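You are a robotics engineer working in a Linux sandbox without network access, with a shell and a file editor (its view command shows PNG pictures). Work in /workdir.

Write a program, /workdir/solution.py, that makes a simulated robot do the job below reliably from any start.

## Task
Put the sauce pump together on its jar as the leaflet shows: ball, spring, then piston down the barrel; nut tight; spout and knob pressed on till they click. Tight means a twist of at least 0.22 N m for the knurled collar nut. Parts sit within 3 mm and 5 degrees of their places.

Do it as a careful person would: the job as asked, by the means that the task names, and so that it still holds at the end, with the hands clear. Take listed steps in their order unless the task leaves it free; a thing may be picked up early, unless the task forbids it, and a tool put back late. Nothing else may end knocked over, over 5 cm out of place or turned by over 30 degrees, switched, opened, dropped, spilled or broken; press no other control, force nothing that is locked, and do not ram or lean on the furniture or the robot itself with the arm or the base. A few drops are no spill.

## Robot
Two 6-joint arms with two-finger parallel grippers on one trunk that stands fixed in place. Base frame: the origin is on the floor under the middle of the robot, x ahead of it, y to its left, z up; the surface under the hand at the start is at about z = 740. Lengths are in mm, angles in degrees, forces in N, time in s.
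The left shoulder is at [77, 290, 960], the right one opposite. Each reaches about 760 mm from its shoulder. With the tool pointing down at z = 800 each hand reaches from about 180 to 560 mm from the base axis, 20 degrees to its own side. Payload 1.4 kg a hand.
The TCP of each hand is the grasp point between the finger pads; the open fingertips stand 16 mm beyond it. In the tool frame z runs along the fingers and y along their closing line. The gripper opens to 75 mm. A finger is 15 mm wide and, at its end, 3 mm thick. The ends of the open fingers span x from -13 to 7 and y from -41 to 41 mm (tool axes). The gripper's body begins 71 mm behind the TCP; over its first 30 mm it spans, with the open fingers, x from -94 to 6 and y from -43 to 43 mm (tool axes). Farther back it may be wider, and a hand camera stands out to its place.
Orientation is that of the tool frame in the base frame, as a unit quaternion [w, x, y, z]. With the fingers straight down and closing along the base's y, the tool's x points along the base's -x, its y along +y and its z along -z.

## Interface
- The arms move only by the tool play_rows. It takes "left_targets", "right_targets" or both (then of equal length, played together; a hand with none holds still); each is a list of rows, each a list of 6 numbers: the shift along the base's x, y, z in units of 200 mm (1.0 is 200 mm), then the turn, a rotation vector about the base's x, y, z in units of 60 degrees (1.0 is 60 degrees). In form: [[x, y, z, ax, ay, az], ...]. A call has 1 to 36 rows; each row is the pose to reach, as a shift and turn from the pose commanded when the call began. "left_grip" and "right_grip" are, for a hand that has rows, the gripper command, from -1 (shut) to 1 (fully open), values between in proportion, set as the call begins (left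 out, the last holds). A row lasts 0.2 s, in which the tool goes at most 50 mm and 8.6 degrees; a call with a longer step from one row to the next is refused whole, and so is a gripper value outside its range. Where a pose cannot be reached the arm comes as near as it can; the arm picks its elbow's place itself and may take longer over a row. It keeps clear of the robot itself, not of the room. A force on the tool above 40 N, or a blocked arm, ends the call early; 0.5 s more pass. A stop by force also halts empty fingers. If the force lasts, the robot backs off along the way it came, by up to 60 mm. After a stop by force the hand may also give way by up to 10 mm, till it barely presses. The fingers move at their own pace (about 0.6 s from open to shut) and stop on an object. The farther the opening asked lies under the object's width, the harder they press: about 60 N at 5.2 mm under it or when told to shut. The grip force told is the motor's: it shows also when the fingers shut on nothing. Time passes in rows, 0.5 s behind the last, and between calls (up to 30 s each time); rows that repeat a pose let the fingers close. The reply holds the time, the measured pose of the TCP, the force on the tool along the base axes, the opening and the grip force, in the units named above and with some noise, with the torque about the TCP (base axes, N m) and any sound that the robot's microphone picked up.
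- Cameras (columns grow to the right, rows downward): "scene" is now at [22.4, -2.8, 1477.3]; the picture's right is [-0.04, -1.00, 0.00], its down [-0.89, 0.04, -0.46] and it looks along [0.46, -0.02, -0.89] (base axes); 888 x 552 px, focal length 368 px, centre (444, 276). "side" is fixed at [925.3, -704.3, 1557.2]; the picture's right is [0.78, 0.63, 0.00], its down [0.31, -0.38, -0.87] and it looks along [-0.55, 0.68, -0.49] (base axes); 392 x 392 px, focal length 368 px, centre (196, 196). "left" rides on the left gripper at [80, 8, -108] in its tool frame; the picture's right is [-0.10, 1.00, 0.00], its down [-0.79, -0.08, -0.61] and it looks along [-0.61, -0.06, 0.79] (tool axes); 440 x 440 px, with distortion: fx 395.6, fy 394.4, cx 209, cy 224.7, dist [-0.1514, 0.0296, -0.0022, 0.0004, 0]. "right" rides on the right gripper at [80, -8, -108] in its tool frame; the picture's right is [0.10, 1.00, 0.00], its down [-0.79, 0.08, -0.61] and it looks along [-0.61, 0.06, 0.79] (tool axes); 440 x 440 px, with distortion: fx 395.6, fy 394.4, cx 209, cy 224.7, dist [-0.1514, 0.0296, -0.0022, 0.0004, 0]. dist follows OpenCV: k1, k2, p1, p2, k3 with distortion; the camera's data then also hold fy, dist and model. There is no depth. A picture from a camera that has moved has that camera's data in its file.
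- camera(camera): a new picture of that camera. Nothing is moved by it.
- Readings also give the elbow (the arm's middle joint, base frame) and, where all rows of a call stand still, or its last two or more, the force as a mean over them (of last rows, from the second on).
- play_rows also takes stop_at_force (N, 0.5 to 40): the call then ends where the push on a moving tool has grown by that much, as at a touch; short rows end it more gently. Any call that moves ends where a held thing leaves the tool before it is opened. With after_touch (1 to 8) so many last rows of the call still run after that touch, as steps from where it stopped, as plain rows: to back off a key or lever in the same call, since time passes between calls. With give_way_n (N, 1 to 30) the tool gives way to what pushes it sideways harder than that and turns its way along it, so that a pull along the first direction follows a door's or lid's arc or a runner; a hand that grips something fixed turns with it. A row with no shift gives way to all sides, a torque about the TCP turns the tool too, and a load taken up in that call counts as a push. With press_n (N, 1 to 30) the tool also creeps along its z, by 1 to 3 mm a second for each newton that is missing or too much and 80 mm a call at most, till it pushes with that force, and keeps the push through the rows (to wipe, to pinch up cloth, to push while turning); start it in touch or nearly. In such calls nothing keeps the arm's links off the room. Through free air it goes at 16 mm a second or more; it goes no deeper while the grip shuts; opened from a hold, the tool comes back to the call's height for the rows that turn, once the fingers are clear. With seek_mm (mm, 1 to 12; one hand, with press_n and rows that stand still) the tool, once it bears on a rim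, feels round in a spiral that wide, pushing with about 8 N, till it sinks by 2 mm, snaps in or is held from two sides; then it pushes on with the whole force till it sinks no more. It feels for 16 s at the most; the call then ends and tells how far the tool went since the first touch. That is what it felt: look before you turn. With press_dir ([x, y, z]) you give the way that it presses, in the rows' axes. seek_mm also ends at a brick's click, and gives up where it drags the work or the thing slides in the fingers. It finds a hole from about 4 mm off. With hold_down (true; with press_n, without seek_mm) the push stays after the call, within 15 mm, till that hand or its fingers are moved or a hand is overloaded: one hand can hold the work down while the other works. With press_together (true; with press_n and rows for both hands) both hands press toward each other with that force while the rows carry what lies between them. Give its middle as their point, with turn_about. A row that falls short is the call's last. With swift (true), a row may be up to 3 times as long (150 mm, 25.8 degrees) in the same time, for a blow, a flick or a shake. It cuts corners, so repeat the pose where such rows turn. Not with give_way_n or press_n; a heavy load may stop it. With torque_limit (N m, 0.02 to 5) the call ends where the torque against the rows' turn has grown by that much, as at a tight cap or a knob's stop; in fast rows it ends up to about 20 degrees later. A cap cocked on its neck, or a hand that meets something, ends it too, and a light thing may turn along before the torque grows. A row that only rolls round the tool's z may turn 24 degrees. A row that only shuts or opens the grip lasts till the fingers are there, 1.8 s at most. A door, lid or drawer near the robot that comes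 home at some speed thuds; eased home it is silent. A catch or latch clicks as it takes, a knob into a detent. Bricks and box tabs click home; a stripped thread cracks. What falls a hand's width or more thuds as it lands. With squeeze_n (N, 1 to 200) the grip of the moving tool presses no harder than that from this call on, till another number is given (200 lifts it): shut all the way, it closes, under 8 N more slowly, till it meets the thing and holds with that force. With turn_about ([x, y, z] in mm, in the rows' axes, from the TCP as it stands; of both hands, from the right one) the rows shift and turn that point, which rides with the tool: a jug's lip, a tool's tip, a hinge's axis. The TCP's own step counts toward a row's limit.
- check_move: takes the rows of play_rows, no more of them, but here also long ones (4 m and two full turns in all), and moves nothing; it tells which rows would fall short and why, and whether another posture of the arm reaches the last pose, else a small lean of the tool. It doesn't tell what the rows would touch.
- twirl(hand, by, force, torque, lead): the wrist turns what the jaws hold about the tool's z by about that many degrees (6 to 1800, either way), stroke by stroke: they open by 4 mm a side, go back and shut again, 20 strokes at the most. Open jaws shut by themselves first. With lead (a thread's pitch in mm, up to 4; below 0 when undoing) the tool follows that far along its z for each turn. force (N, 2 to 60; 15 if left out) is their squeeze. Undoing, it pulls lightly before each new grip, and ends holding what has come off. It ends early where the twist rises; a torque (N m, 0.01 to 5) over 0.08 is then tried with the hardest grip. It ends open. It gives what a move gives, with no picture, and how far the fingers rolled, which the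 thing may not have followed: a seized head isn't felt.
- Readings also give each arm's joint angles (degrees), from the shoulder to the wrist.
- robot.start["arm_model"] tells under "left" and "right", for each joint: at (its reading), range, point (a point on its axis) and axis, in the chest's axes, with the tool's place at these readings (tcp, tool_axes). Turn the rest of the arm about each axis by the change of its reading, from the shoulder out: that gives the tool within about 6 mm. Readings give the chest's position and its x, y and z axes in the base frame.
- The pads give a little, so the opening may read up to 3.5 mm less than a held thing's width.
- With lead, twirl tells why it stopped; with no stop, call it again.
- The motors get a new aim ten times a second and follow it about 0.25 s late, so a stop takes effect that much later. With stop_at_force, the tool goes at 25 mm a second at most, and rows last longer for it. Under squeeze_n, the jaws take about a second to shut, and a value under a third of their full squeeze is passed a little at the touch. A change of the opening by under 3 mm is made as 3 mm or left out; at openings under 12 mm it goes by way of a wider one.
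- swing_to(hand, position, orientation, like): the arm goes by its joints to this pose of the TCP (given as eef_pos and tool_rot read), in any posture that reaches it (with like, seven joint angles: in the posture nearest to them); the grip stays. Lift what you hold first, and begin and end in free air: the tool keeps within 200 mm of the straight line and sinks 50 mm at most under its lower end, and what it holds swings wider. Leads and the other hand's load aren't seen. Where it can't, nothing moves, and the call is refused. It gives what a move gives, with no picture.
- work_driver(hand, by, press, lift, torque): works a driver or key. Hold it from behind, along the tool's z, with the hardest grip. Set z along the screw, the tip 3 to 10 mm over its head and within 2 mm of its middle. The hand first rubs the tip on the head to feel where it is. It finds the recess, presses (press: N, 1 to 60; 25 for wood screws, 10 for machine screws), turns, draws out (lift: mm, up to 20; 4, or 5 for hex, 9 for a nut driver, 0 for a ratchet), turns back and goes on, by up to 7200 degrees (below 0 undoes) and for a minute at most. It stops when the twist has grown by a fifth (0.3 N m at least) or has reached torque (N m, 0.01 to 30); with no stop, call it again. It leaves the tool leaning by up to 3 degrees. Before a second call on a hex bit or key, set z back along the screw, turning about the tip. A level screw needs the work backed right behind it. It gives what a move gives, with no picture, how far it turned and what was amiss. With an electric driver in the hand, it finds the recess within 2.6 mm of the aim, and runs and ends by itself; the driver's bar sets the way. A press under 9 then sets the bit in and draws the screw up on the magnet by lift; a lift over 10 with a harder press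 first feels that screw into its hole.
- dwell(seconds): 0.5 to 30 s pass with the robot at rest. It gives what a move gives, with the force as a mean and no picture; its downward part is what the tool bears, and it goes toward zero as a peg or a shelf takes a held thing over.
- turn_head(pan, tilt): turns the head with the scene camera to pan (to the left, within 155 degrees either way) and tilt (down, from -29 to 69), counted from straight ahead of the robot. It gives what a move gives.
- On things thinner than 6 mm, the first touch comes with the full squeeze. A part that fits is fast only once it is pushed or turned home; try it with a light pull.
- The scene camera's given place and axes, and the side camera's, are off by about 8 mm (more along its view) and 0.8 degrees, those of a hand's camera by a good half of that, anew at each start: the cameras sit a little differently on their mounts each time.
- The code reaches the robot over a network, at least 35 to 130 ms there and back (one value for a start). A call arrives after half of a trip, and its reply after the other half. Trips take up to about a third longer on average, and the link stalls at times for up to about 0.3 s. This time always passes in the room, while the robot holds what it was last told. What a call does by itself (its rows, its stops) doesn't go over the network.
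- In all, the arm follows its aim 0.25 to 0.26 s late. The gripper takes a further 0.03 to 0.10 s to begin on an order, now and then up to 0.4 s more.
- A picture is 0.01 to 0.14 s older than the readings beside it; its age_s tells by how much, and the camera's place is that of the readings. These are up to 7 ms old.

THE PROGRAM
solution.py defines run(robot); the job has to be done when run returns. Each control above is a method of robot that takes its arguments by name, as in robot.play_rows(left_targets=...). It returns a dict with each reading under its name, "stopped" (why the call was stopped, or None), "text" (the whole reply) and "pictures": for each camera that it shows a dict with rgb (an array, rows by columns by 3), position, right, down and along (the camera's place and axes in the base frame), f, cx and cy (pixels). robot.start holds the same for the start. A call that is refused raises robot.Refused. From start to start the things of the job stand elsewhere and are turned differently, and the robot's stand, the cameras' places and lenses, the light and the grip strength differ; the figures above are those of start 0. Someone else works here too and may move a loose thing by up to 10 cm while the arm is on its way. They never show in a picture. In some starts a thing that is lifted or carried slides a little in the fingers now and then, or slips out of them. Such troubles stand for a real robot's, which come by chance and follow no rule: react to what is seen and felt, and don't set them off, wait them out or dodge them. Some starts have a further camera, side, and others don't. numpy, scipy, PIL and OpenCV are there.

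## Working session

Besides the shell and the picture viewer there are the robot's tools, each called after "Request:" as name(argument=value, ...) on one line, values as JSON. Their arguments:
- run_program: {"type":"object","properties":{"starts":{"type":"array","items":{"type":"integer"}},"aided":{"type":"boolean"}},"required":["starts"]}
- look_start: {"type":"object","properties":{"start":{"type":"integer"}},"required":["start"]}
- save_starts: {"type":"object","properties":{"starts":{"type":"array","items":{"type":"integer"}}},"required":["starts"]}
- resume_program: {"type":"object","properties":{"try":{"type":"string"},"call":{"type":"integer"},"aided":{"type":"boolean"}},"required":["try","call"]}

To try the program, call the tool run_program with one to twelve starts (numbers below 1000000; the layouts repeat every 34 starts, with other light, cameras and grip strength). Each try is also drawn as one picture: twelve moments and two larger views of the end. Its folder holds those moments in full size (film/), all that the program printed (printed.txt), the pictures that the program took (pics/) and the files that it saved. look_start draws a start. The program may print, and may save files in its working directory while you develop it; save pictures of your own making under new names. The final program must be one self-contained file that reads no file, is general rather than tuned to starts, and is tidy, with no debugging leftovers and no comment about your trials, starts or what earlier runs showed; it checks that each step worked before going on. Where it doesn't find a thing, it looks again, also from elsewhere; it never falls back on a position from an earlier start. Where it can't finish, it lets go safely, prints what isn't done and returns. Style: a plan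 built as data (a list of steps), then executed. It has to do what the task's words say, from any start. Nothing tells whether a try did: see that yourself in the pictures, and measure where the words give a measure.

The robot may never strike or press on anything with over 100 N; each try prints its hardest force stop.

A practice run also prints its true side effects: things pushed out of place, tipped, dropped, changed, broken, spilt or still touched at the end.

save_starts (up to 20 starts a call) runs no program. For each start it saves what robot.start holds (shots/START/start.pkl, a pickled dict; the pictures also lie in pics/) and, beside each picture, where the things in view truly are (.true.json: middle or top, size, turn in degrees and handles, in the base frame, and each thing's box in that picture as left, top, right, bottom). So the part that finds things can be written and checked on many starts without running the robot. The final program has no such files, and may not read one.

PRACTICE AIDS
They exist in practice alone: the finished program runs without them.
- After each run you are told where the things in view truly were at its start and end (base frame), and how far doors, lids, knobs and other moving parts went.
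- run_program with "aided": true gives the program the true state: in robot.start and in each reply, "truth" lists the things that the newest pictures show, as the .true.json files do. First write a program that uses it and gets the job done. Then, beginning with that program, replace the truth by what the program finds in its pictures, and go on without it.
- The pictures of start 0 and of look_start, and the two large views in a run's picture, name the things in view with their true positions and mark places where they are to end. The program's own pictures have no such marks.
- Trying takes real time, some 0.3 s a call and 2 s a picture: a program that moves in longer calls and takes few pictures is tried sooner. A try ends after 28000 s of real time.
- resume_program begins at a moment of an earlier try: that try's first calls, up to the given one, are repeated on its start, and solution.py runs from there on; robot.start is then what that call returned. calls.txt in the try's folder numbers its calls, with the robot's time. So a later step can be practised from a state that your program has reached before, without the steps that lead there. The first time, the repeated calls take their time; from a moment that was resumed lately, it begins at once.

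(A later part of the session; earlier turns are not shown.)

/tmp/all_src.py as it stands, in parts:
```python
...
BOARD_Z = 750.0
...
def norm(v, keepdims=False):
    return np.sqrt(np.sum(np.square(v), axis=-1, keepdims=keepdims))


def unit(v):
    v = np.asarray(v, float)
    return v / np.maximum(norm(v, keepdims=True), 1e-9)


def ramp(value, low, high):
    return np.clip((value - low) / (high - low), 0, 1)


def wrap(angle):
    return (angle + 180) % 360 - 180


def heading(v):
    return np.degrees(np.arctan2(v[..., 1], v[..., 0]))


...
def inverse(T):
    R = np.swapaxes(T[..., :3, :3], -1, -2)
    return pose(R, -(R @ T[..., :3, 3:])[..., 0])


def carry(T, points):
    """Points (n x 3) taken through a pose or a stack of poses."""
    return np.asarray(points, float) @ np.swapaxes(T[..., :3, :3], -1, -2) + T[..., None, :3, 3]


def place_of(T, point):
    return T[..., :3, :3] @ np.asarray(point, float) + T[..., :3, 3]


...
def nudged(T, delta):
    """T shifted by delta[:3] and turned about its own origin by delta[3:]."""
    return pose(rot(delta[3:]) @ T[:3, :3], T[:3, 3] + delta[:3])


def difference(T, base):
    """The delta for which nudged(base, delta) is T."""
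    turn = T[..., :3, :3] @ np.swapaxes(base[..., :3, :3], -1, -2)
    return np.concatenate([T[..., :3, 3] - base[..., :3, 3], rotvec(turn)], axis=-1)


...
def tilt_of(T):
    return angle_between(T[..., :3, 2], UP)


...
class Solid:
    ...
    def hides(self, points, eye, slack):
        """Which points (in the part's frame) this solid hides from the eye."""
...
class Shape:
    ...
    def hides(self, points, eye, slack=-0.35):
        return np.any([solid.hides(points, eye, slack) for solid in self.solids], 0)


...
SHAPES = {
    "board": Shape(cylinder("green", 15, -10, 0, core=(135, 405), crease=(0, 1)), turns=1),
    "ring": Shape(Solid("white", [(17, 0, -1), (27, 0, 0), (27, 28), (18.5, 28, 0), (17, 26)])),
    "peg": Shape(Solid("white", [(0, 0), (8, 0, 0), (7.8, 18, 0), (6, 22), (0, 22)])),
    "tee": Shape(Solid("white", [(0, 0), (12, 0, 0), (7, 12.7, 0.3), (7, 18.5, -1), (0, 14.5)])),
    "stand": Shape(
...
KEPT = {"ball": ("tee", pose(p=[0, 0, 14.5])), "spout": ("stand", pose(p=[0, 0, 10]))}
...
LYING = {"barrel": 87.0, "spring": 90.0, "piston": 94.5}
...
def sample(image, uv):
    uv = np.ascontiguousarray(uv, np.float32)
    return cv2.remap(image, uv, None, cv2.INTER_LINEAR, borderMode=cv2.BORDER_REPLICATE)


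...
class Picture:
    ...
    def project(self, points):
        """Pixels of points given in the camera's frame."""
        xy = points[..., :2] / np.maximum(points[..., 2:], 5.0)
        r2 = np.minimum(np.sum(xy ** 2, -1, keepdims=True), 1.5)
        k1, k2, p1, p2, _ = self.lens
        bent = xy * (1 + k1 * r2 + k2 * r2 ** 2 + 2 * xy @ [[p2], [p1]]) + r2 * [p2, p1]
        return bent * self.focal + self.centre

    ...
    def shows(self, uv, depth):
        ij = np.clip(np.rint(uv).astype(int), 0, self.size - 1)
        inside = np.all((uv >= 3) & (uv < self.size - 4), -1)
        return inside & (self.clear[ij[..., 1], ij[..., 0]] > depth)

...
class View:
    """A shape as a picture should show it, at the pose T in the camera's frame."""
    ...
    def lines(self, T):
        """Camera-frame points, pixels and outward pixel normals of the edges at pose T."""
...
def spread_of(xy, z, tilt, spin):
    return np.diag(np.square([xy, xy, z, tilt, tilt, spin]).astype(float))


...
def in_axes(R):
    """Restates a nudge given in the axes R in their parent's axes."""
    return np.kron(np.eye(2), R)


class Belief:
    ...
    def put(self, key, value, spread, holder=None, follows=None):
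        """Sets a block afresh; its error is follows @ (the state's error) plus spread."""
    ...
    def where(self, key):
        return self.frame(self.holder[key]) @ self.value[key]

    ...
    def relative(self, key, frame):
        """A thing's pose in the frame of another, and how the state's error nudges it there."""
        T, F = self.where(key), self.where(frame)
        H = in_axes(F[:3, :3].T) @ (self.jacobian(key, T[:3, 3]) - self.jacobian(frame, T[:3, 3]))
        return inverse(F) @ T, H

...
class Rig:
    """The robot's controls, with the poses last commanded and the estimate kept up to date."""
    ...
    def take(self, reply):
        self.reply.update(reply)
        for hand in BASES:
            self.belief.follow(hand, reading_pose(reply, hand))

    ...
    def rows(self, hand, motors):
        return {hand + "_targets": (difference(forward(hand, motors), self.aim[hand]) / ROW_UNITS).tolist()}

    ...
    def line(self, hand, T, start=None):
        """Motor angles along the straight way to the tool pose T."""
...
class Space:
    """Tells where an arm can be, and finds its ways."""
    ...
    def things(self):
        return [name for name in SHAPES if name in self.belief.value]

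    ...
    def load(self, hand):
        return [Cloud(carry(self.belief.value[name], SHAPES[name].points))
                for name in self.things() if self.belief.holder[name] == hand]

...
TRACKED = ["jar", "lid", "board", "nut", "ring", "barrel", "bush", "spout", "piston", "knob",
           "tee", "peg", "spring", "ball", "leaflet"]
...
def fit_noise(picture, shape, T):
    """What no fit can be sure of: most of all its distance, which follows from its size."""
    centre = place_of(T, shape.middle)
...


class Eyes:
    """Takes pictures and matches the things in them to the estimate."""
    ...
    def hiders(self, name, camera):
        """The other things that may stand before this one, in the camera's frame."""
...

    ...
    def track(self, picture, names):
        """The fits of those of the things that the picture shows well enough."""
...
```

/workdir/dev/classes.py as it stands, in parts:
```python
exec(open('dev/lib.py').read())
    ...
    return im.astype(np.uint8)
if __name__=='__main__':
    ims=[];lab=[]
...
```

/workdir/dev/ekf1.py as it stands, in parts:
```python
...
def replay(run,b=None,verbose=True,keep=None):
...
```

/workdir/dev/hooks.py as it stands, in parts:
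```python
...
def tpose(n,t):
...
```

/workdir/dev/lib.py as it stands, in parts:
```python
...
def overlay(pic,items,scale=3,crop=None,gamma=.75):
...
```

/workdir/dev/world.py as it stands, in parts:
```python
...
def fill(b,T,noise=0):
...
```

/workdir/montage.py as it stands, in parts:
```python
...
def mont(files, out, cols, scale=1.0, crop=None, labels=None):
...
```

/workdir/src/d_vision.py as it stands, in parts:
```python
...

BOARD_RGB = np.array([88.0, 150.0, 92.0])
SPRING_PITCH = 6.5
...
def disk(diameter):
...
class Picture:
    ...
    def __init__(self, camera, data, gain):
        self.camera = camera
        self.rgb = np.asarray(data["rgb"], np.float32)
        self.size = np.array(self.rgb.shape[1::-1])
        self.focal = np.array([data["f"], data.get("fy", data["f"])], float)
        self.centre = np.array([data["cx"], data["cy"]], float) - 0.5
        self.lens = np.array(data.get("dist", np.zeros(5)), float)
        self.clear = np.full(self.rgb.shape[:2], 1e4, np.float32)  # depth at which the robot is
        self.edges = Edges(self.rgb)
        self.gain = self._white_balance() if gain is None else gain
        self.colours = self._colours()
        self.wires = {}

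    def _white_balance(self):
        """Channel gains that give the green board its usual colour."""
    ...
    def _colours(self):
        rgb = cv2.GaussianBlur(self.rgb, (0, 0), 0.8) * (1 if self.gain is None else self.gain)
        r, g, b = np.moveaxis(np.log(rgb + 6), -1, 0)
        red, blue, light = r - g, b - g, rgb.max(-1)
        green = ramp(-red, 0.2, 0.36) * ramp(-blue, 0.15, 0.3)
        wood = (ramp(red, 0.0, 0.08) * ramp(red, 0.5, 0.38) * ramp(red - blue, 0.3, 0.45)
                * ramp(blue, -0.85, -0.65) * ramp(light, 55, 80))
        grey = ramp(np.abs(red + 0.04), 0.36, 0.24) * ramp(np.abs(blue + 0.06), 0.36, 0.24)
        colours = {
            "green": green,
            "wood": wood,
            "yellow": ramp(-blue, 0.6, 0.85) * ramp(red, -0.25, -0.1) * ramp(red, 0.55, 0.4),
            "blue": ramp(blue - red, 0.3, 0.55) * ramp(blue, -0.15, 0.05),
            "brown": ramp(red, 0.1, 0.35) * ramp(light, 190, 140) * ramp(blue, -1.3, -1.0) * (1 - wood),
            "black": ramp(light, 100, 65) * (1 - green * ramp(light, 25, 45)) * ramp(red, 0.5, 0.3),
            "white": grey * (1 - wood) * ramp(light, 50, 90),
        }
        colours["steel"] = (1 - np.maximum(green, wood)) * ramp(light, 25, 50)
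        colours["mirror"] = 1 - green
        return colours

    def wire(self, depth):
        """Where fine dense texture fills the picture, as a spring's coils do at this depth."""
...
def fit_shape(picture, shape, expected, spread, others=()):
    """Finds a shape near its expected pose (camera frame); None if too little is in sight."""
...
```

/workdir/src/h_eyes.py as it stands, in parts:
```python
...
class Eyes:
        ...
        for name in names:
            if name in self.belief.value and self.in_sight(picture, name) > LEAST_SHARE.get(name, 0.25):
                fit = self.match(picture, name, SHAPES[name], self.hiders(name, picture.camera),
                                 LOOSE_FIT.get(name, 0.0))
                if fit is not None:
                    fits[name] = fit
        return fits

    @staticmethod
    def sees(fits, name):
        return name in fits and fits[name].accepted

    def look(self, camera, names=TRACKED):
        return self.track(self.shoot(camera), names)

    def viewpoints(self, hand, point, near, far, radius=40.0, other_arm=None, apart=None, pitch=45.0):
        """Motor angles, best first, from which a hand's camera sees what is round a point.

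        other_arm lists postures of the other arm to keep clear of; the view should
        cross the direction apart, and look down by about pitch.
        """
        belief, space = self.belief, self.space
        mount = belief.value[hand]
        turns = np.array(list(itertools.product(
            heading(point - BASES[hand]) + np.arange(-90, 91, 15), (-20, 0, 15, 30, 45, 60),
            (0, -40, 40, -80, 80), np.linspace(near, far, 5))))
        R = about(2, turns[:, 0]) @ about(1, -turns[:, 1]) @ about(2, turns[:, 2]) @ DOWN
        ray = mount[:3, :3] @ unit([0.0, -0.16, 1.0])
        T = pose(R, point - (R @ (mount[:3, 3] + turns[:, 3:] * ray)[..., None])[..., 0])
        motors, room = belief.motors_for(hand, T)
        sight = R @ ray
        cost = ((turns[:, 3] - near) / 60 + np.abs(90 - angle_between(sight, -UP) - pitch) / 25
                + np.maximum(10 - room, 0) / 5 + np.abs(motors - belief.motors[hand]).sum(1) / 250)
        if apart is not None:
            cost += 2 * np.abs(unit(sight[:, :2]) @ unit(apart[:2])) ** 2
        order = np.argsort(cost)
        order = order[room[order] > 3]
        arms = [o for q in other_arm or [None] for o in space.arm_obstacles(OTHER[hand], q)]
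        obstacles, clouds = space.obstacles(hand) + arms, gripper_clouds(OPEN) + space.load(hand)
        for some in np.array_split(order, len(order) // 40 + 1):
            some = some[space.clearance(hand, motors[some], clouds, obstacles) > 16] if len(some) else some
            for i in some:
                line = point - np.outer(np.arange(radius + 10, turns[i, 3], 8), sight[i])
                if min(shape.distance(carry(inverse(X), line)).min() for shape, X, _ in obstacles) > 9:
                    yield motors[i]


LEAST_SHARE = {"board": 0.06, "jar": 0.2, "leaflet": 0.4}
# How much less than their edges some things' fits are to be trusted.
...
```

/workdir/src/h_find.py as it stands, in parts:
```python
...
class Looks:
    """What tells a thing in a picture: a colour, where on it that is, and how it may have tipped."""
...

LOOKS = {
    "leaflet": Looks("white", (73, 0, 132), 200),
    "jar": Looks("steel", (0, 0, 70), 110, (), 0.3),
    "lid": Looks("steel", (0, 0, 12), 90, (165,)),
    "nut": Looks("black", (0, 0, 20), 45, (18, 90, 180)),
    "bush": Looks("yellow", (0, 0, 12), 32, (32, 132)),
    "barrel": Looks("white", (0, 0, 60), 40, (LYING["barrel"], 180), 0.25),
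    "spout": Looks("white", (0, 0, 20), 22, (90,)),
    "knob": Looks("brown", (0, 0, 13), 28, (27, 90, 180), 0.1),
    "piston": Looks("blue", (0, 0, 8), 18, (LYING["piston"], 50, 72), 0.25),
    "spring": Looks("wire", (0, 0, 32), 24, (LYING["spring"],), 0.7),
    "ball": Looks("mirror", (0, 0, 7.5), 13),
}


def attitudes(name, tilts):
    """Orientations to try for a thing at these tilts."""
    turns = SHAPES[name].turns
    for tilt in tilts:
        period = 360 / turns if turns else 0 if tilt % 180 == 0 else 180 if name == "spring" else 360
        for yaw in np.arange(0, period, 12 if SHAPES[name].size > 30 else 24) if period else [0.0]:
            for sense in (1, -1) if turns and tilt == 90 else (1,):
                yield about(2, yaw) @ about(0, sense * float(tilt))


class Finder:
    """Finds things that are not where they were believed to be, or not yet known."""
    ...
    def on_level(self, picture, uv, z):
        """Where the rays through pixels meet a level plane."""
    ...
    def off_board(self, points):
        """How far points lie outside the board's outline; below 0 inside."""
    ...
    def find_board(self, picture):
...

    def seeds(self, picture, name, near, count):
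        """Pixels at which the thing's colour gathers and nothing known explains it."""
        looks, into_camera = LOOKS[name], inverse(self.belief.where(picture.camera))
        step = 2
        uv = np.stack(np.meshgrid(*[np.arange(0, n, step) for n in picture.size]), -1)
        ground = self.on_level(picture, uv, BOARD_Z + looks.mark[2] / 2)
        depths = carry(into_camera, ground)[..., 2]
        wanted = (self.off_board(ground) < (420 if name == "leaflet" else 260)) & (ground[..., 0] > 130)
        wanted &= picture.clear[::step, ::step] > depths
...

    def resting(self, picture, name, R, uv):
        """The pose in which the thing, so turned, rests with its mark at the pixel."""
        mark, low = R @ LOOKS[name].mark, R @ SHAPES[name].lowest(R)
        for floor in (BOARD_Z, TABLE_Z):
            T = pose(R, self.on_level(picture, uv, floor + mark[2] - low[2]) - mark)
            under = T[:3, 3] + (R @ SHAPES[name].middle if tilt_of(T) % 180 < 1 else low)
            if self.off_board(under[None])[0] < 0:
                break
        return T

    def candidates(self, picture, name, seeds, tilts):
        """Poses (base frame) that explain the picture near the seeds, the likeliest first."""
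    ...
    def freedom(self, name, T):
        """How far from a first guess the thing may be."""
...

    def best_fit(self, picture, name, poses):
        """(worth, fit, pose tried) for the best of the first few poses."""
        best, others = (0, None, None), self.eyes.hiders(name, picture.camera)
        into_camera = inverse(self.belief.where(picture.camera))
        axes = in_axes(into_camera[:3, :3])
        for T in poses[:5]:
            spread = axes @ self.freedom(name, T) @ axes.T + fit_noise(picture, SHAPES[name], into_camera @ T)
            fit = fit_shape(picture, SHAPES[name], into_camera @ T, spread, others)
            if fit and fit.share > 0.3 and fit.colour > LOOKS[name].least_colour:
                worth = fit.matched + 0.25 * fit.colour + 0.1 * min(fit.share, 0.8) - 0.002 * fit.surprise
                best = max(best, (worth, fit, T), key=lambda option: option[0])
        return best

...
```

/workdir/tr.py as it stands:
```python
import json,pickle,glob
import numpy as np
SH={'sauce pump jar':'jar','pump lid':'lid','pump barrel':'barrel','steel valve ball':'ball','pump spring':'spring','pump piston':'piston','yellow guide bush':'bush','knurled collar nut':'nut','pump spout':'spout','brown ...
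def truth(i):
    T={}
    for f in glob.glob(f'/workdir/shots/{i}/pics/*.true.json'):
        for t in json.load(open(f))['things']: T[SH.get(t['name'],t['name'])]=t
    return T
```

View /workdir/v/a.png

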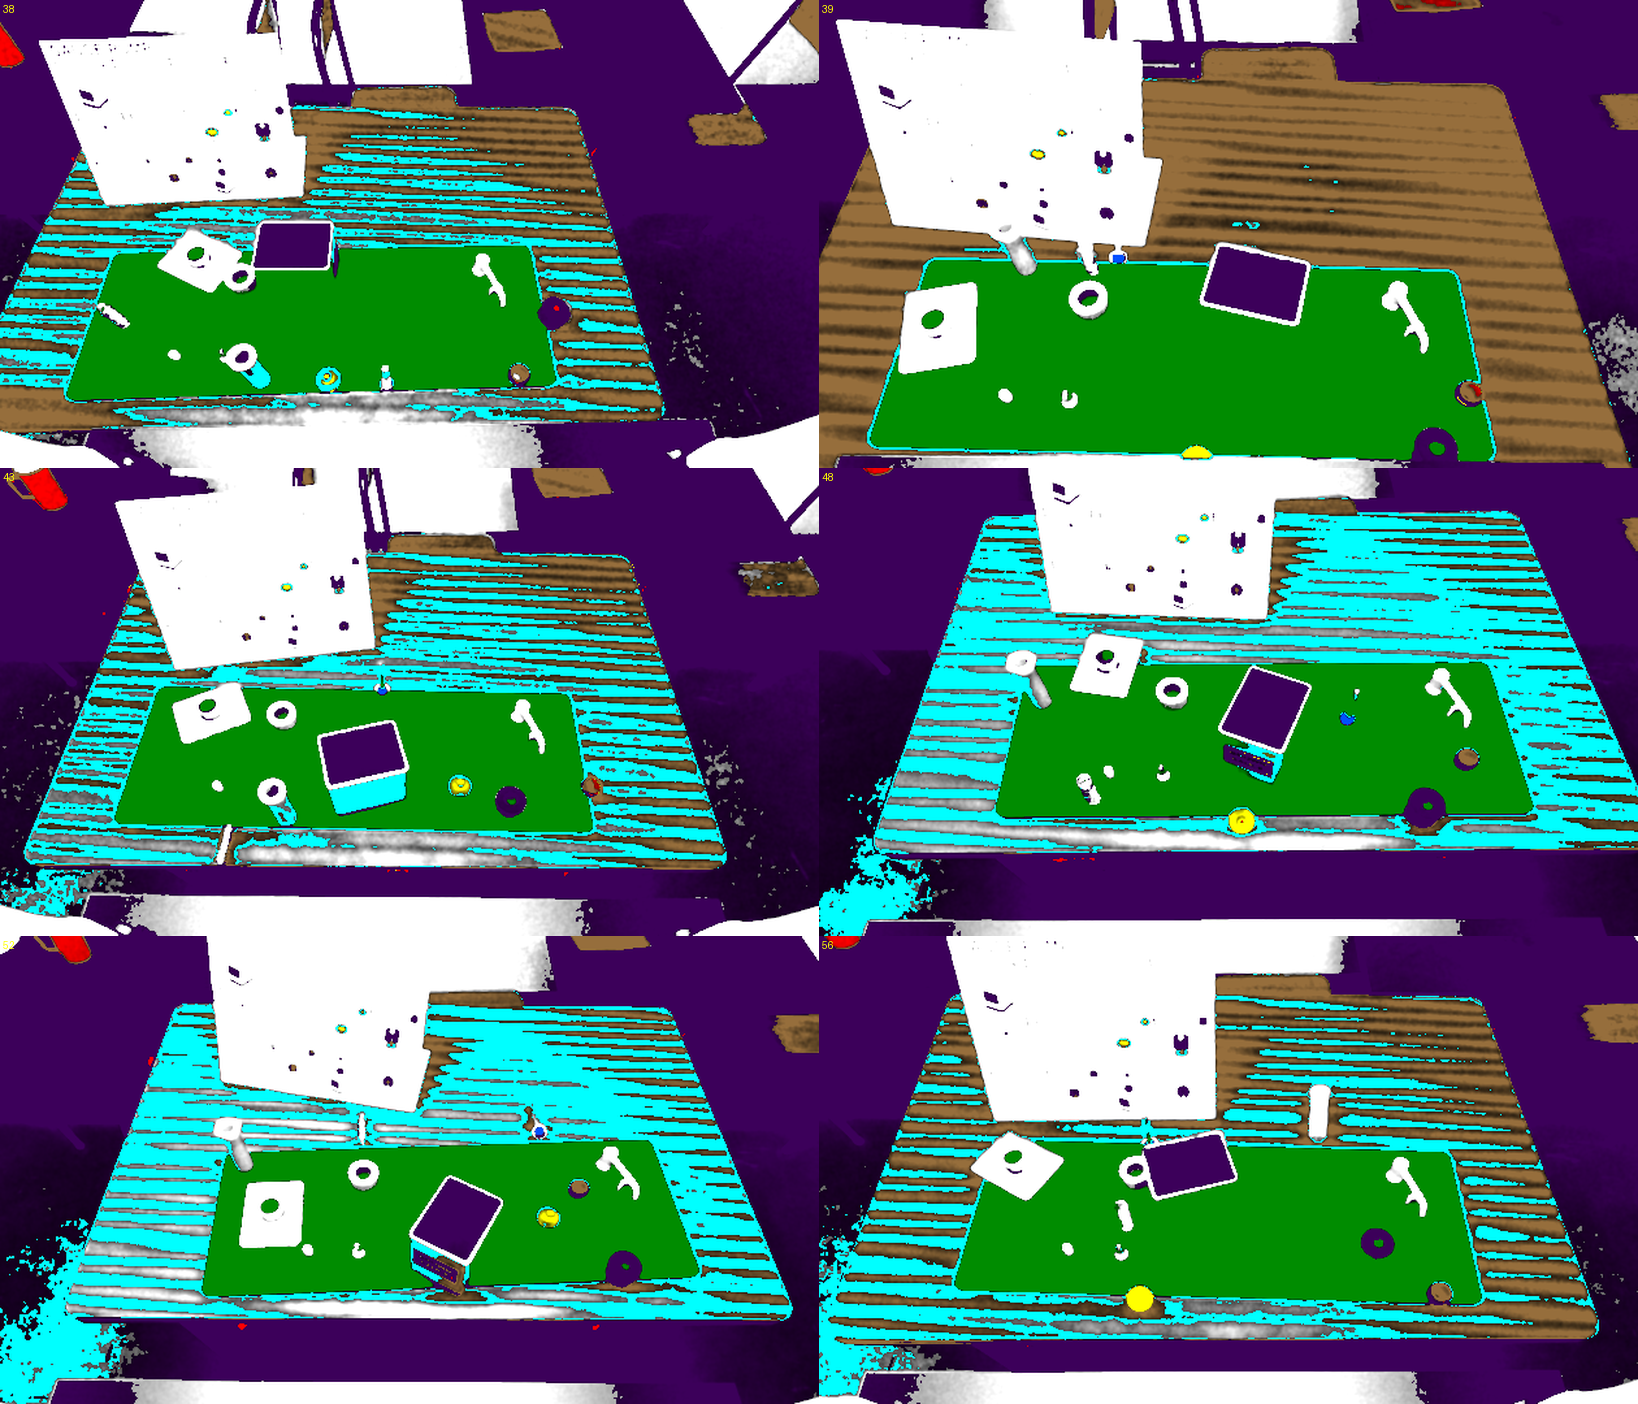

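```bash
cd /workdir && cat > dev/replay.py <<'E'
exec(open('dev/lib.py').read()); exec(open('dev/world.py').read())
def note(*a): pass
class Rec:
    class Refused(Exception): pass
    def __init__(s,path):
        s.start,s.rec,s.T=pickle.load(open(path,'rb')); s.k=0
    def check_move(s,**k): return {'text':'every row is in reach'}
    def camera(s,camera):
        c,d,r=s.rec[s.k]; return {'pictures':{c:d}}
def setup(s):
    R=Rec(glob.glob(f'runs/*_start{s}/rec.pkl')[0]); rig=Rig(R); sp=Space(rig); ey=Eyes(rig,sp)
    def shoot(k):
        R.k=k; rig.take(R.rec[k][2]); return ey.shoot(R.rec[k][0])
    return R,rig,sp,ey,shoot
STARTS=sorted(int(f.split('start')[1].split('/')[0]) for f in glob.glob('runs/*/rec.pkl'))
E
cat > dev/colstat.py <<'E'
exec(open('dev/replay.py').read())
out=[]
for s in STARTS:
    R,rig,sp,ey,shoot=setup(s); b=rig.belief
    T={n:t for n,t in R.T.items() if t.get('tilt',0)<5}; fill(b,T)
    for k in range(len(R.rec)):
        pic=shoot(k); fits=ey.track(pic,TRACKED); rgb=cv2.GaussianBlur(pic.rgb,(0,0),.8)
        for n,f in fits.items():
            if not f.accepted or f.matched<.7 or n in('board',): continue
            v=View(pic,SHAPES[n],f.T,ey.hiders(n,pic.camera)); P=carry(f.T,SHAPES[n].points[v.skin]); uv=pic.project(P)
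            euv=v.lines(f.T)[1][v.rows[:,10]>0]
            ok=pic.shows(uv,P[:,2])&(norm(uv[:,None]-euv).min(1)>1.8)
            for c,p in zip(SHAPES[n].colours[v.skin][ok],np.rint(uv[ok]).astype(int)): out.append((s,pic.camera,n+' '+c,*rgb[p[1],p[0]],*pic.gain))
        g=np.array(list(itertools.product(np.arange(-200,260,23),np.arange(-470,471,37),[0.]))); inside=(np.abs(g[:,0])<140)&(np.abs(g[:,1])<410); outside=(np.abs(g[:,0])>165)|(np.abs(g[:,1])>435)
        C=inverse(b.where(pic.camera)); P=carry(C@b.where('board'),g); uv=pic.project(P); ok=pic.shows(uv,P[:,2])&(P[:,2]>50)&(np.abs(P[:,:2]/P[:,2:]).max(1)<1.2)
        for o,X in ey.hiders('board',pic.camera): ok&=~o.hides(carry(inverse(X),P),inverse(X)[:3,3],3)
        for lab,m in(('green',inside),('wood',outside)):
            for p in np.rint(uv[ok&m]).astype(int): out.append((s,pic.camera,lab,*rgb[p[1],p[0]],*pic.gain))
pickle.dump(out,open('v/col.pkl','wb'))
E
time python3 dev/colstat.py; python3 - <<'E'
import pickle,numpy as np,cv2
out=pickle.load(open('/workdir/v/col.pkl','rb')); lab=np.array([o[2] for o in out]); X=np.array([o[3:] for o in out])
COL={'green':(0,160,0),'wood':(200,140,60),'bush yellow':(255,255,0),'piston blue':(0,100,255),'knob brown':(255,0,0),'nut black':(160,0,200),'jar black':(100,0,130),'barrel white':(255,255,255),'spout white':(200,255,255),'leaflet white':(255,200,200),'lid steel':(130,130,130)}
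ims=[]
for wb in (0,1):
    rgb=X[:,:3]*(X[:,3:] if wb else X[:,4:5]); L=np.log(rgb+6); red,blue=L[:,0]-L[:,1],L[:,2]-L[:,1]; light=rgb.max(1)
    for x,y in((red,-blue),(red-blue,light/120-.6)):
        im=np.zeros((620,760,3),np.uint8)
        for t in np.arange(-1,1.6,.2):
            cv2.line(im,(int(300+t*300),0),(int(300+t*300),620),(45,45,45) if abs(t)>.01 else (110,110,110)); cv2.line(im,(0,int(420-t*300)),(760,int(420-t*300)),(45,45,45) if abs(t)>.01 else (110,110,110))
        for n,c in COL.items():
            i=np.flatnonzero(lab==n); i=np.random.permutation(i)[:2500]
            for a,b_ in zip(x[i],y[i]): cv2.circle(im,(int(300+a*300),int(420-b_*300)),1,c,-1)
        ims.append(im)
cv2.imwrite('/workdir/v/a.png',np.vstack([np.hstack(ims[:2]),np.hstack(ims[2:])])[...,::-1])
E
```

```text
real	1m9.604s
user	1m14.062s
sys	0m0.831s
```

View /workdir/v/a.png

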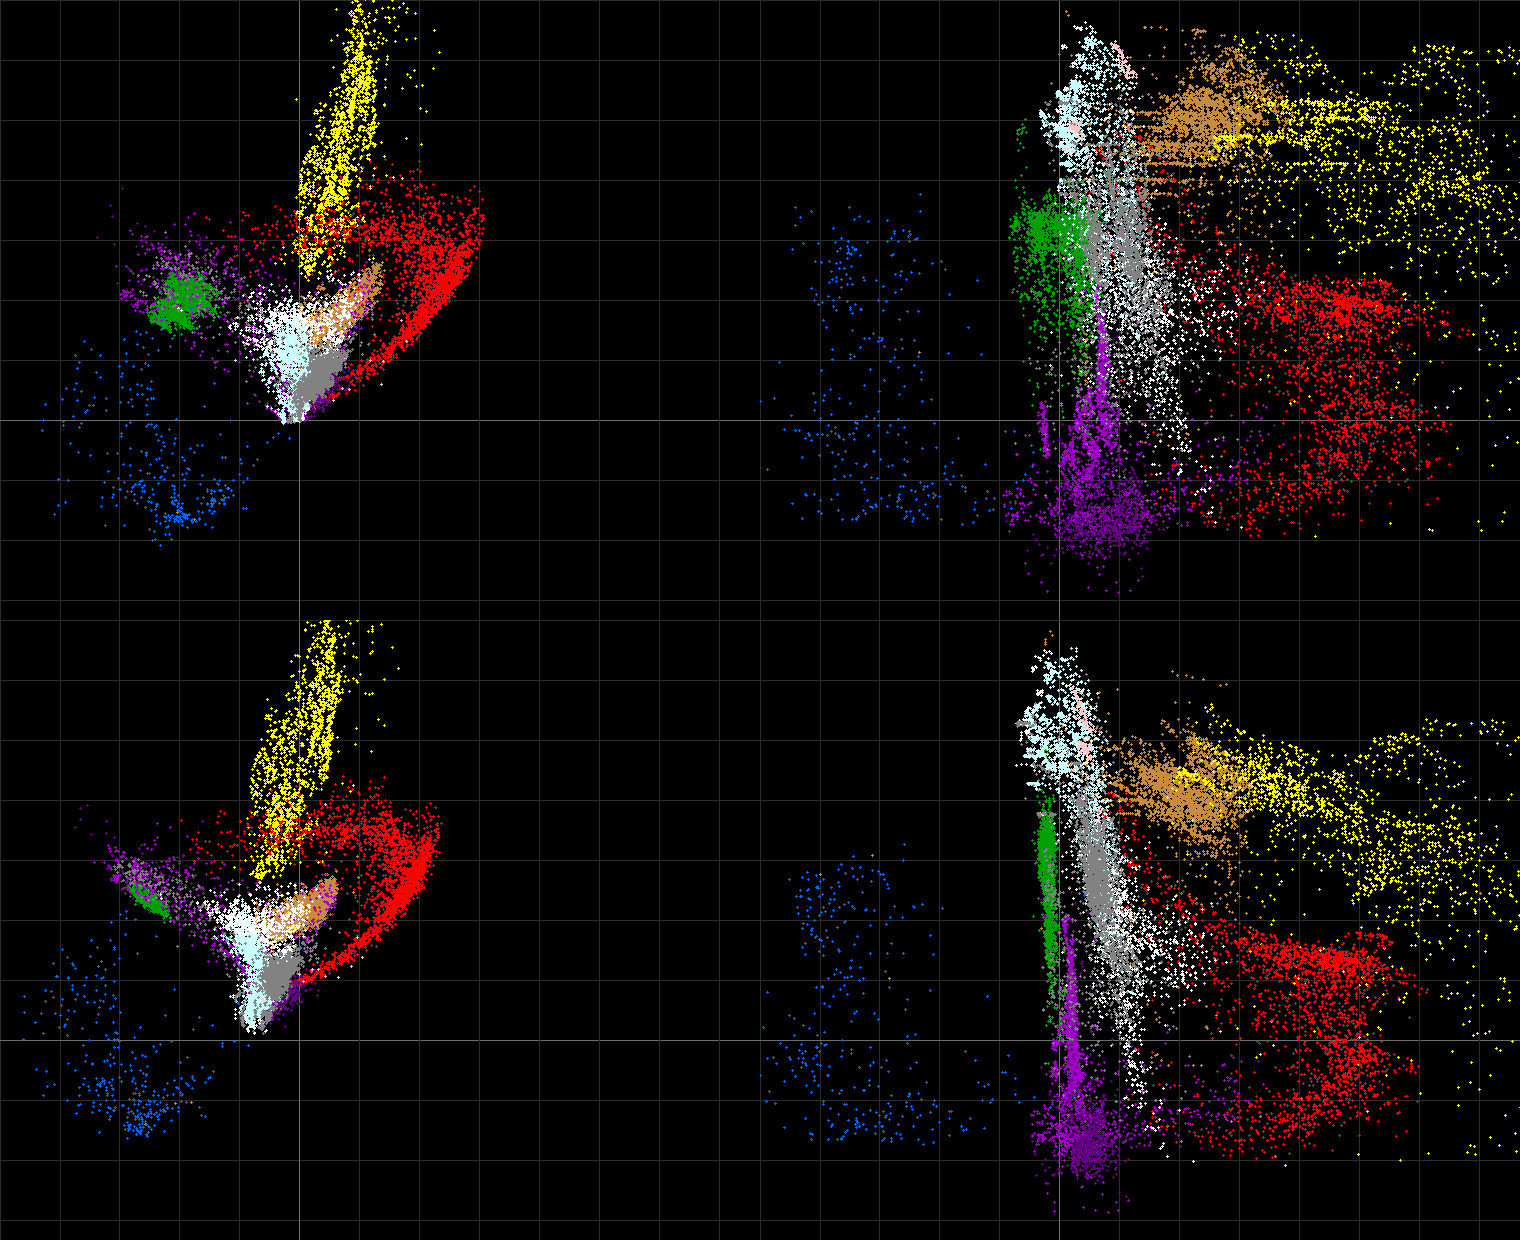

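```bash
cd /workdir && python3 - <<'E'
import re
s=open('src/d_vision.py').read()
s=s.replace("BOARD_RGB = np.array([88.0, 150.0, 92.0])","BOARD_RGB = np.array([100.0, 150.0, 100.0])")
a=s.index("        red, blue, light = r - g, b - g, rgb.max(-1)"); b=s.index("        colours[\"steel\"] =")
s=s[:a]+'''        red, sallow, warm, light = r - g, g - b, r - b, rgb.max(-1)
        green = ramp(-red, 0.14, 0.28) * ramp(sallow, 0.1, 0.25) * ramp(warm, -0.4, -0.25)
        yellow = ramp(sallow - 0.6 * red, 0.42, 0.58) * ramp(red, -0.15, -0.03) * ramp(red, 0.45, 0.33)
        brown = np.maximum(ramp(red - 0.45 * sallow, 0.08, 0.2), ramp(warm, 0.7, 0.9) * ramp(red, 0.2, 0.3))
        brown *= ramp(light, 200, 160)
        wood = (ramp(warm, 0.2, 0.32) * ramp(red, -0.12, -0.04) * ramp(sallow, 0.17, 0.26)
                * (1 - yellow) * (1 - brown) * ramp(light, 60, 100))
        grey = ramp(np.abs(red), 0.28, 0.16) * ramp(np.abs(sallow - 0.15), 0.38, 0.25)
        colours = {
            "green": green,
            "wood": wood,
            "yellow": yellow * ramp(light, 45, 90),
            "blue": ramp(-warm, 0.18, 0.4),
            "brown": brown,
            "black": ramp(light, 115, 80) * (1 - green * ramp(light, 25, 45)) * (1 - brown),
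            "white": grey * (1 - wood) * ramp(light, 50, 90),
        }
'''+s[b:]
open('src/d_vision.py','w').write(s)
E
python3 dev/classes.py 38 39 43 48 52 56
```

```text
38 [0.79 0.82 0.86]
39 [0.93 0.96 1.03]
43 [0.75 0.79 0.83]
48 [0.7  0.71 0.7 ]
52 [0.68 0.66 0.63]
56 [0.78 0.77 0.72]
```

View /workdir/v/a.png

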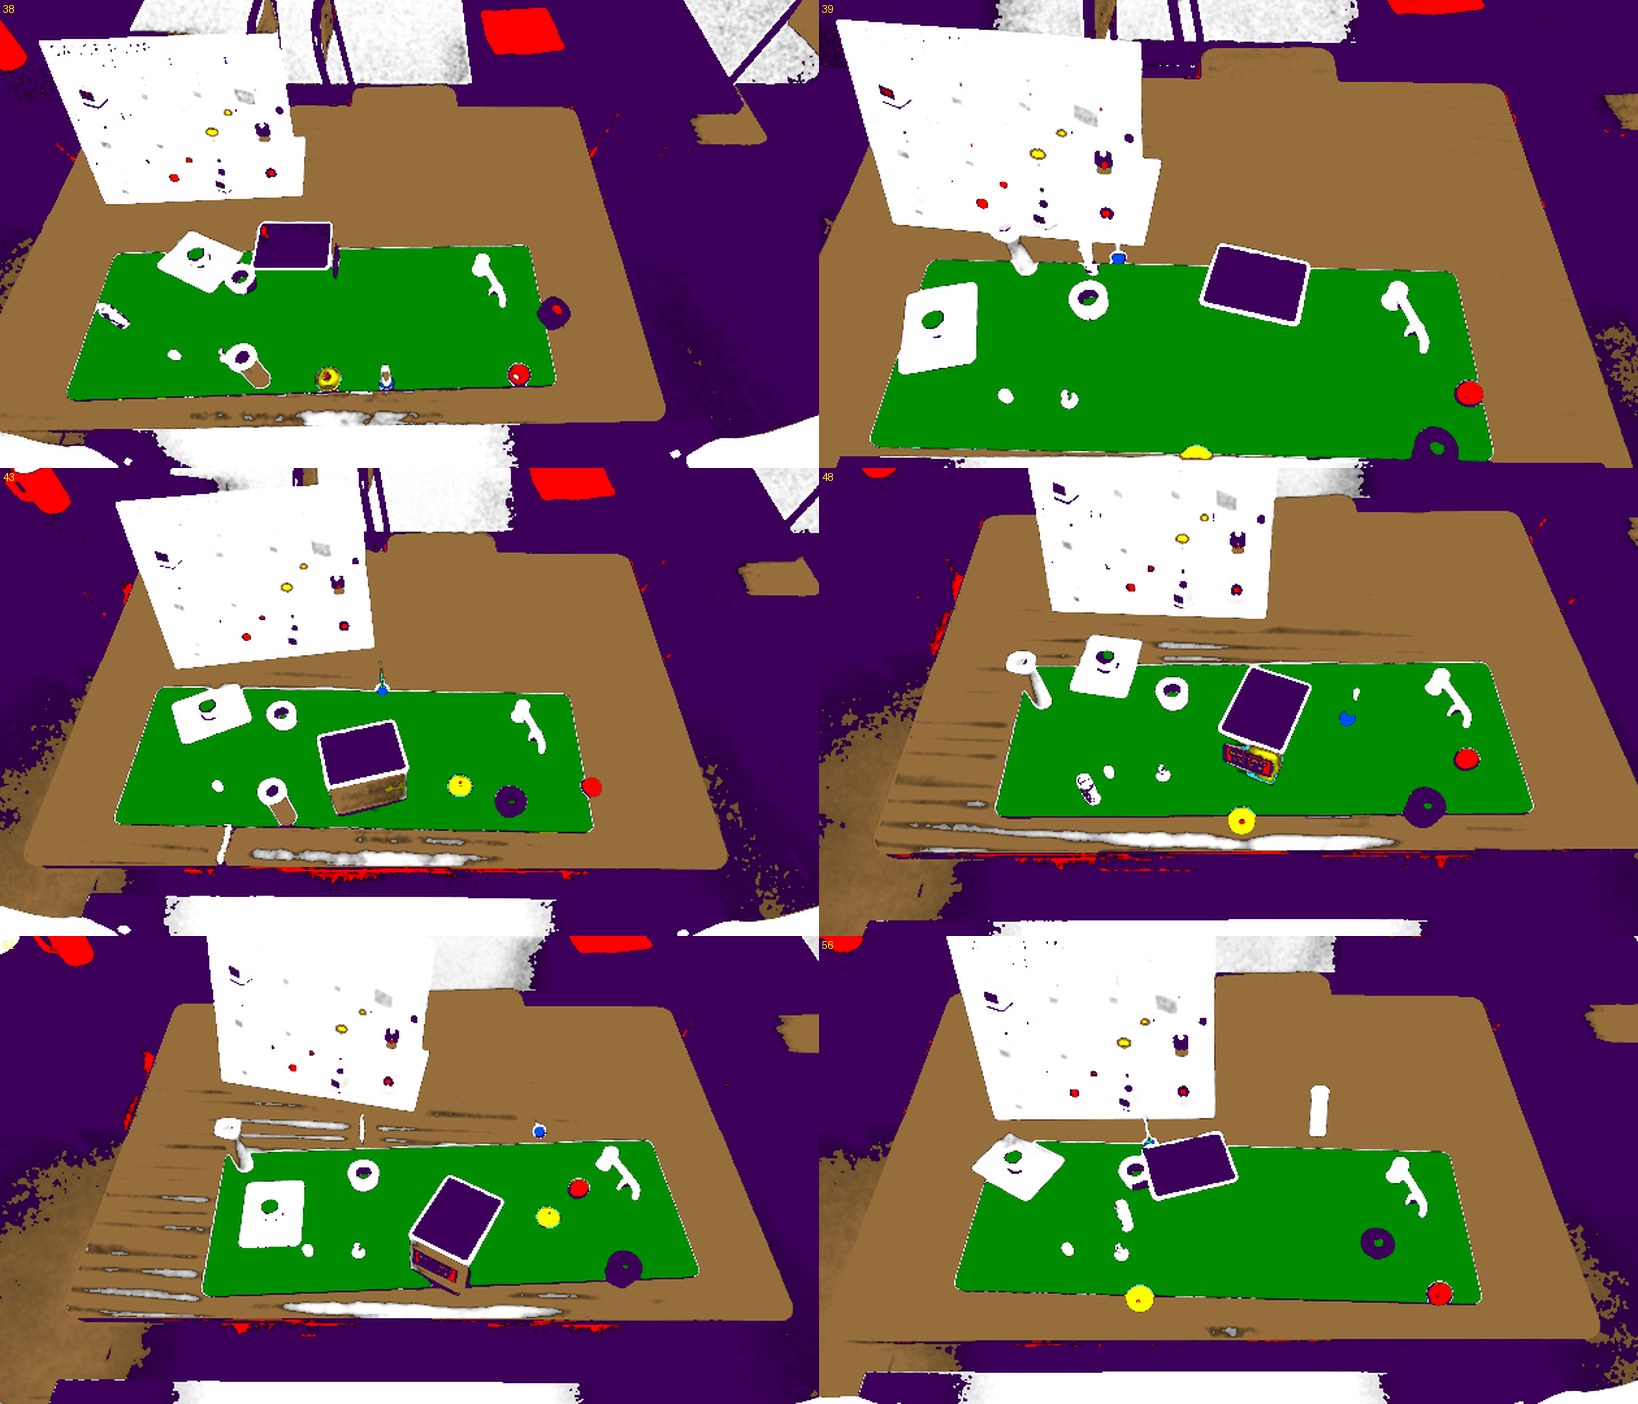

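```bash
cd /workdir && python3 - <<'E'
s=open('src/h_find.py').read()
a=s.index("LOOKS = {"); b=s.index("def attitudes")
s=s[:a]+'''LOOKS = {
    "leaflet": Looks("white", (73, 0, 132), 240),
    "jar": Looks("black", (0, 0, 115), 100, (), 0.3),
    "lid": Looks("white", (0, 0, 12), 90, (165,)),
    "nut": Looks("black", (0, 0, 20), 45, (18, 90, 180)),
    "bush": Looks("yellow", (0, 0, 12), 32, (32, 132)),
    "knob": Looks("brown", (0, 0, 13), 28, (27, 90, 180), 0.3),
    "piston": Looks("blue", (0, 0, 8), 18, (LYING["piston"], 50, 72), 0.2),
    "barrel": Looks("white", (0, 0, 95), 40, (LYING["barrel"], 180), 0.2),
    "spout": Looks("white", (0, 0, 20), 22, (90,)),
    "spring": Looks("wire", (0, 0, 32), 24, (LYING["spring"],), 0.6),
    "ball": Looks("mirror", (0, 0, 7.5), 13),
}


'''+s[b:]
a=s.index("    def seeds("); b=s.index("    def resting(")
s=s[:a]+'''    def unexplained(self, picture, name):
        """The pixels that no other known thing covers."""
        into_camera, free = inverse(self.belief.where(picture.camera)), np.ones(picture.clear.shape, np.uint8)
        for other in self.space.things():
            if other not in (name, "board"):
                for rim in SHAPES[other].rims:
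                    points = carry(into_camera @ self.belief.where(other), rim)
                    if points[:, 2].min() > 20:
                        hull = cv2.convexHull(np.rint(picture.project(points)).astype(np.int32))
                        cv2.polylines(cv2.fillConvexPoly(free, hull, 0), [hull], True, 0, 3)
        return free

    def seeds(self, picture, name, free, near):
        """Pixels at which the thing's colour gathers and nothing known explains it."""
        looks, into_camera = LOOKS[name], inverse(self.belief.where(picture.camera))
        step = 2
        uv = np.stack(np.meshgrid(*[np.arange(0, n, step) for n in picture.size]), -1)
        ground = self.on_level(picture, uv, BOARD_Z + looks.mark[2] / 2)
        depths = carry(into_camera, ground)[..., 2]
        wanted = (self.off_board(ground) < (480 if name == "leaflet" else 200)) & (ground[..., 0] > 130)
        wanted &= picture.clear[::step, ::step] > depths
        if near is not None:
            wanted &= norm(ground[..., :2] - near[0][:2]) < near[1]
        if not wanted.any():
            return []
        depth = np.percentile(depths[wanted], 30)
        own = picture.wire(depth)[0] if looks.colour == "wire" else picture.colours[looks.colour]
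        width = looks.size * picture.focal[0] / depth / step
        strength = (own * free)[::step, ::step].astype(np.float32)
        peaks = cv2.GaussianBlur(strength, (0, 0), 0.35 * width) - 0.9 * cv2.GaussianBlur(strength, (0, 0), width)
        ground_near = cv2.GaussianBlur(picture.ground[::step, ::step], (0, 0), width)
        peaks *= wanted * ramp(ground_near, 0.0, 0.5)
        found, least = [], max(0.015, 0.2 * peaks.max())
        while len(found) < 4 and peaks.max() > least:
            v, u = np.unravel_index(peaks.argmax(), peaks.shape)
            found.append(np.array([u, v]) * step)
            cv2.circle(peaks, (int(u), int(v)), int(0.8 * width + 1), 0, -1)
        return found

'''+s[b:]
a=s.index("    def best_fit(")
s=s[:a]+'''    @staticmethod
    def stands_out(picture, shape, T, free):
        """What share of the unexplained pixels round a thing's outline show bare board or table."""
        inside = np.zeros(free.shape, np.uint8)
        for rim in shape.rims:
            cv2.fillConvexPoly(inside, cv2.convexHull(np.rint(picture.project(carry(T, rim))).astype(np.int32)), 1)
        around = (cv2.dilate(inside, disk(11)) > cv2.dilate(inside, disk(5))) & (free > 0) & (picture.clear > 9e3)
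        return (picture.ground[around].sum() + 3) / (around.sum() + 5)

    def best_fit(self, picture, name, poses, free):
        """(worth, fit, pose tried) for the best of the first few poses."""
        best, others, shape = (0, None, None), self.eyes.hiders(name, picture.camera), SHAPES[name]
        into_camera = inverse(self.belief.where(picture.camera))
        axes = in_axes(into_camera[:3, :3])
        for T in poses[:5]:
            spread = axes @ self.freedom(name, T) @ axes.T + fit_noise(picture, shape, into_camera @ T)
            fit = fit_shape(picture, shape, into_camera @ T, spread, others)
            if fit and fit.share > 0.3 and fit.colour > LOOKS[name].least_colour:
                apart = 1.0 if name == "leaflet" else self.stands_out(picture, shape, fit.T, free)
                worth = (fit.matched + 0.25 * (fit.colour - 1) + 0.2 * min(fit.share - 0.7, 0)
                         + 0.6 * min(apart - 0.8, 0) - 0.002 * fit.surprise)
                fit.apart = apart
                best = max(best, (worth, fit, T), key=lambda option: option[0])
        return best

    def find(self, picture, name, near=None):
        """Searches a picture for a thing, if given near a (point, distance); tells whether it is there."""
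        free = self.unexplained(picture, name)
        seeds = self.seeds(picture, name, free, near)
        best = self.best_fit(picture, name, self.candidates(picture, name, seeds, [0]), free)
        if LOOKS[name].tilts and best[0] < 0.78:
            poses = self.candidates(picture, name, seeds[:3], LOOKS[name].tilts)
            tipped = self.best_fit(picture, name, poses, free)
            best = tipped if tipped[0] > best[0] + 0.05 else best
        worth, fit, T = best
        note("find", name, len(seeds), fit and "%.2f: %.2f/%.2f/%.2f/%.2f" % (worth, fit.matched, fit.colour, fit.share, fit.apart))
        if worth < 0.55:
            return False
        found = self.belief.where(picture.camera) @ fit.T
        T = nudged(T, difference(found, T) * ([1, 1, 0, 0, 0, 1] if tilt_of(T) % 180 < 1 else 1))
        self.belief.put(name, T, self.freedom(name, T) + spread_of(8, 0, 0, 0))
        self.eyes.track(picture, [name])
        return True
'''
open('src/h_find.py','w').write(s)
s=open('src/d_vision.py').read()
s=s.replace('''        self.wires = {}

''','''        self.ground = np.maximum(self.colours["green"], self.colours["wood"])
        self.wires = {}

''',1)
open('src/d_vision.py','w').write(s)
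E
cat > dev/findtest.py <<'E'
exec(open('dev/replay.py').read())
LAST={}
def note(*a):
    if a[0]=='find': LAST[a[1]]=a[3]
def judge(n,b,T,off,ok,pic):
    if n not in T: return n+'?'+('found' if ok else ' MISSING') if n!='leaflet' or not ok else None
    t=T[n]
    if not ok: return '%s MISSING(t%d) %s'%(n,t.get('tilt',0),LAST[n])
    X=b.where(n); c=place_of(X,SHAPES[n].middle if n!='leaflet' else [95,0,133]); e=norm(c-t['centre']-off); dt=tilt_of(X)-t.get('tilt',0)
    if n=='spring': dt=min(abs(dt),abs(180-tilt_of(X)-t.get('tilt',0)))
    dy=wrap((heading(X[:3,0])-heading(tpose(n,t)[:3,0]))*SHAPES[n].turns)/max(SHAPES[n].turns,1)
    if e>(10 if n!='leaflet' else 25) or abs(dt)>8 or abs(dy)>5: return '%s BAD %.0fmm tilt %.0f/%d yaw %.0f %s'%(n,e,tilt_of(X),t.get('tilt',0),dy,LAST[n])
    if float(LAST[n][:4])<.68: return '%s low %s'%(n,LAST[n])
if __name__=='__main__':
  for i in (map(int,sys.argv[1:]) if sys.argv[1:] else STARTS):
    t0=time.time(); R,rig,sp,ey,shoot=setup(i); b=rig.belief; fi=Finder(ey); T=R.T; msg=[]
    pic=shoot(0)
    if not fi.find_board(pic): print(i,'NO BOARD'); continue
    if 'board' in T: d=difference(b.where('board'),tpose('board',T['board'])); off=d[:3]; msg.append('board %.0f %.0f %.1f'%(d[0],d[1],d[5]))
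    else: off=np.zeros(3)
    for n,(f,X) in KEPT.items(): b.put(n,X,spread_of(.3,.3,1,2),f)
    ok={n:fi.find(pic,n) for n in LOOKS if n not in KEPT}
    off=difference(b.where('board'),tpose('board',T['board']))[:3]
    msg+=[m for m in (judge(n,b,T,off,ok[n],pic) for n in ok) if m]
    print(i,'%.0fs'%(time.time()-t0),' | '.join(msg),flush=True)
    cv2.imwrite('v/f%d.png'%i,overlay(pic,[(View(pic,SHAPES[n],b.relative(n,'scene')[0]),(255,0,255)) for n in sp.things()],2)[...,::-1])
E
export OMP_NUM_THREADS=1 OPENBLAS_NUM_THREADS=1; (python3 dev/findtest.py 38 39 40 41 43 45 > /tmp/a.txt 2>&1 &  python3 dev/findtest.py 47 48 50 52 56 60 > /tmp/b.txt 2>&1; wait); cat /tmp/a.txt /tmp/b.txt
```

```text
38 15s board 0 7 1.1 | nut BAD 14mm tilt 16/16 yaw 0 0.86: 0.91/0.81/1.00/0.98
39 14s board -1 -1 -0.1 | bush BAD 13mm tilt 121/32 yaw 0 0.58: 0.69/0.60/0.83/0.79
40 14s board 10 3 -0.1 | bush MISSING(t31) 0.35: 0.58/0.77/1.00/0.51
41 13s board -6 -6 -0.2 | knob BAD 14mm tilt 0/0 yaw 0 0.83: 0.89/0.79/1.00/0.98 | spring BAD 12mm tilt 102/90 yaw 0 0.89: 0.90/0.99/1.00/0.97
43 12s board 1 1 0.2 | knob BAD 10mm tilt 0/31 yaw 0 0.80: 0.86/0.74/1.00/0.97 | piston BAD 49mm tilt 97/0 yaw 0 0.78: 0.91/0.50/1.00/0.97 | spring BAD 14mm tilt 100/90 yaw 0 0.59: 0.69/0.99/1.00/0.64
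45 8s board -11 6 0.1 | knob BAD 14mm tilt 0/31 yaw 0 0.77: 0.84/0.72/1.00/0.97 | piston BAD 45mm tilt 107/0 yaw 0 0.80: 0.88/0.71/1.00/0.96 | barrel BAD 43mm tilt 180/87 yaw 0 0.76: 0.80/0.90/1.00/0.95
47 14s board -25 -2 -0.8 | piston BAD 39mm tilt 27/97 yaw 0 0.72: 0.86/0.50/0.97/0.97
48 8s board -6 -3 0.3
50 10s board -1 13 0.3 | knob BAD 11mm tilt 0/24 yaw 0 0.83: 0.87/0.82/1.00/0.98 | piston MISSING(t95) None | spring BAD 30mm tilt 108/0 yaw 0 0.84: 0.84/0.99/0.83/0.96
52 12s board -8 11 -0.5 | spring BAD 32mm tilt 0/90 yaw 0 0.89: 0.89/0.99/1.00/0.95
56 11s board 7 13 0.6 | bush BAD 5mm tilt 0/36 yaw 0 0.82: 0.82/0.97/1.00/0.97 | barrel BAD 11mm tilt 98/87 yaw 0 0.87: 0.89/0.95/1.00/0.99
60 13s board -8 -4 0.3 | barrel BAD 5mm tilt 104/87 yaw 0 0.85: 0.88/0.93/1.00/0.98
```

```bash
cd /workdir && cat > dev/label.py <<'E'
exec(open('dev/replay.py').read())
ims=[];lab=[]
for s in STARTS:
    R,rig,sp,ey,shoot=setup(s); b=rig.belief
    T={n:t for n,t in R.T.items() if t.get('tilt',0)<5}; fill(b,T)
    for k in range(len(R.rec)):
        pic=shoot(k); ey.track(pic,['jar','lid','board','ring','spout'])
        X=b.relative('jar',pic.camera)[0]; eye=inverse(X)[:3,3]
        for side in (1,-1):
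            c=unit(eye-[65*side,0,70])[0]*side
            y,z=np.meshgrid(np.arange(-50,50.)*side,np.arange(120,0.,-1)); P=carry(X,np.stack([0*y+65*side,y,z],-1).reshape(-1,3)); uv=pic.project(P); ok=pic.shows(uv,P[:,2])
            if c>.12 and ok.mean()>.6:
                uv=uv.reshape(120,100,2); im=sample(pic.rgb*pic.gain,uv)*ok.reshape(120,100,1)
                m=np.dstack([sample(pic.colours[n].astype(np.float32),uv) for n in('brown','green','black')])*255
                ims.append(np.clip(np.vstack([im,m]),0,255).astype(np.uint8)); lab.append('%d%s %d %.2f'%(s,pic.camera[0],side,c))
mont(ims,'v/a.png',12,1.4,labels=lab)
E
python3 dev/label.py
```

```text
(no output)
```

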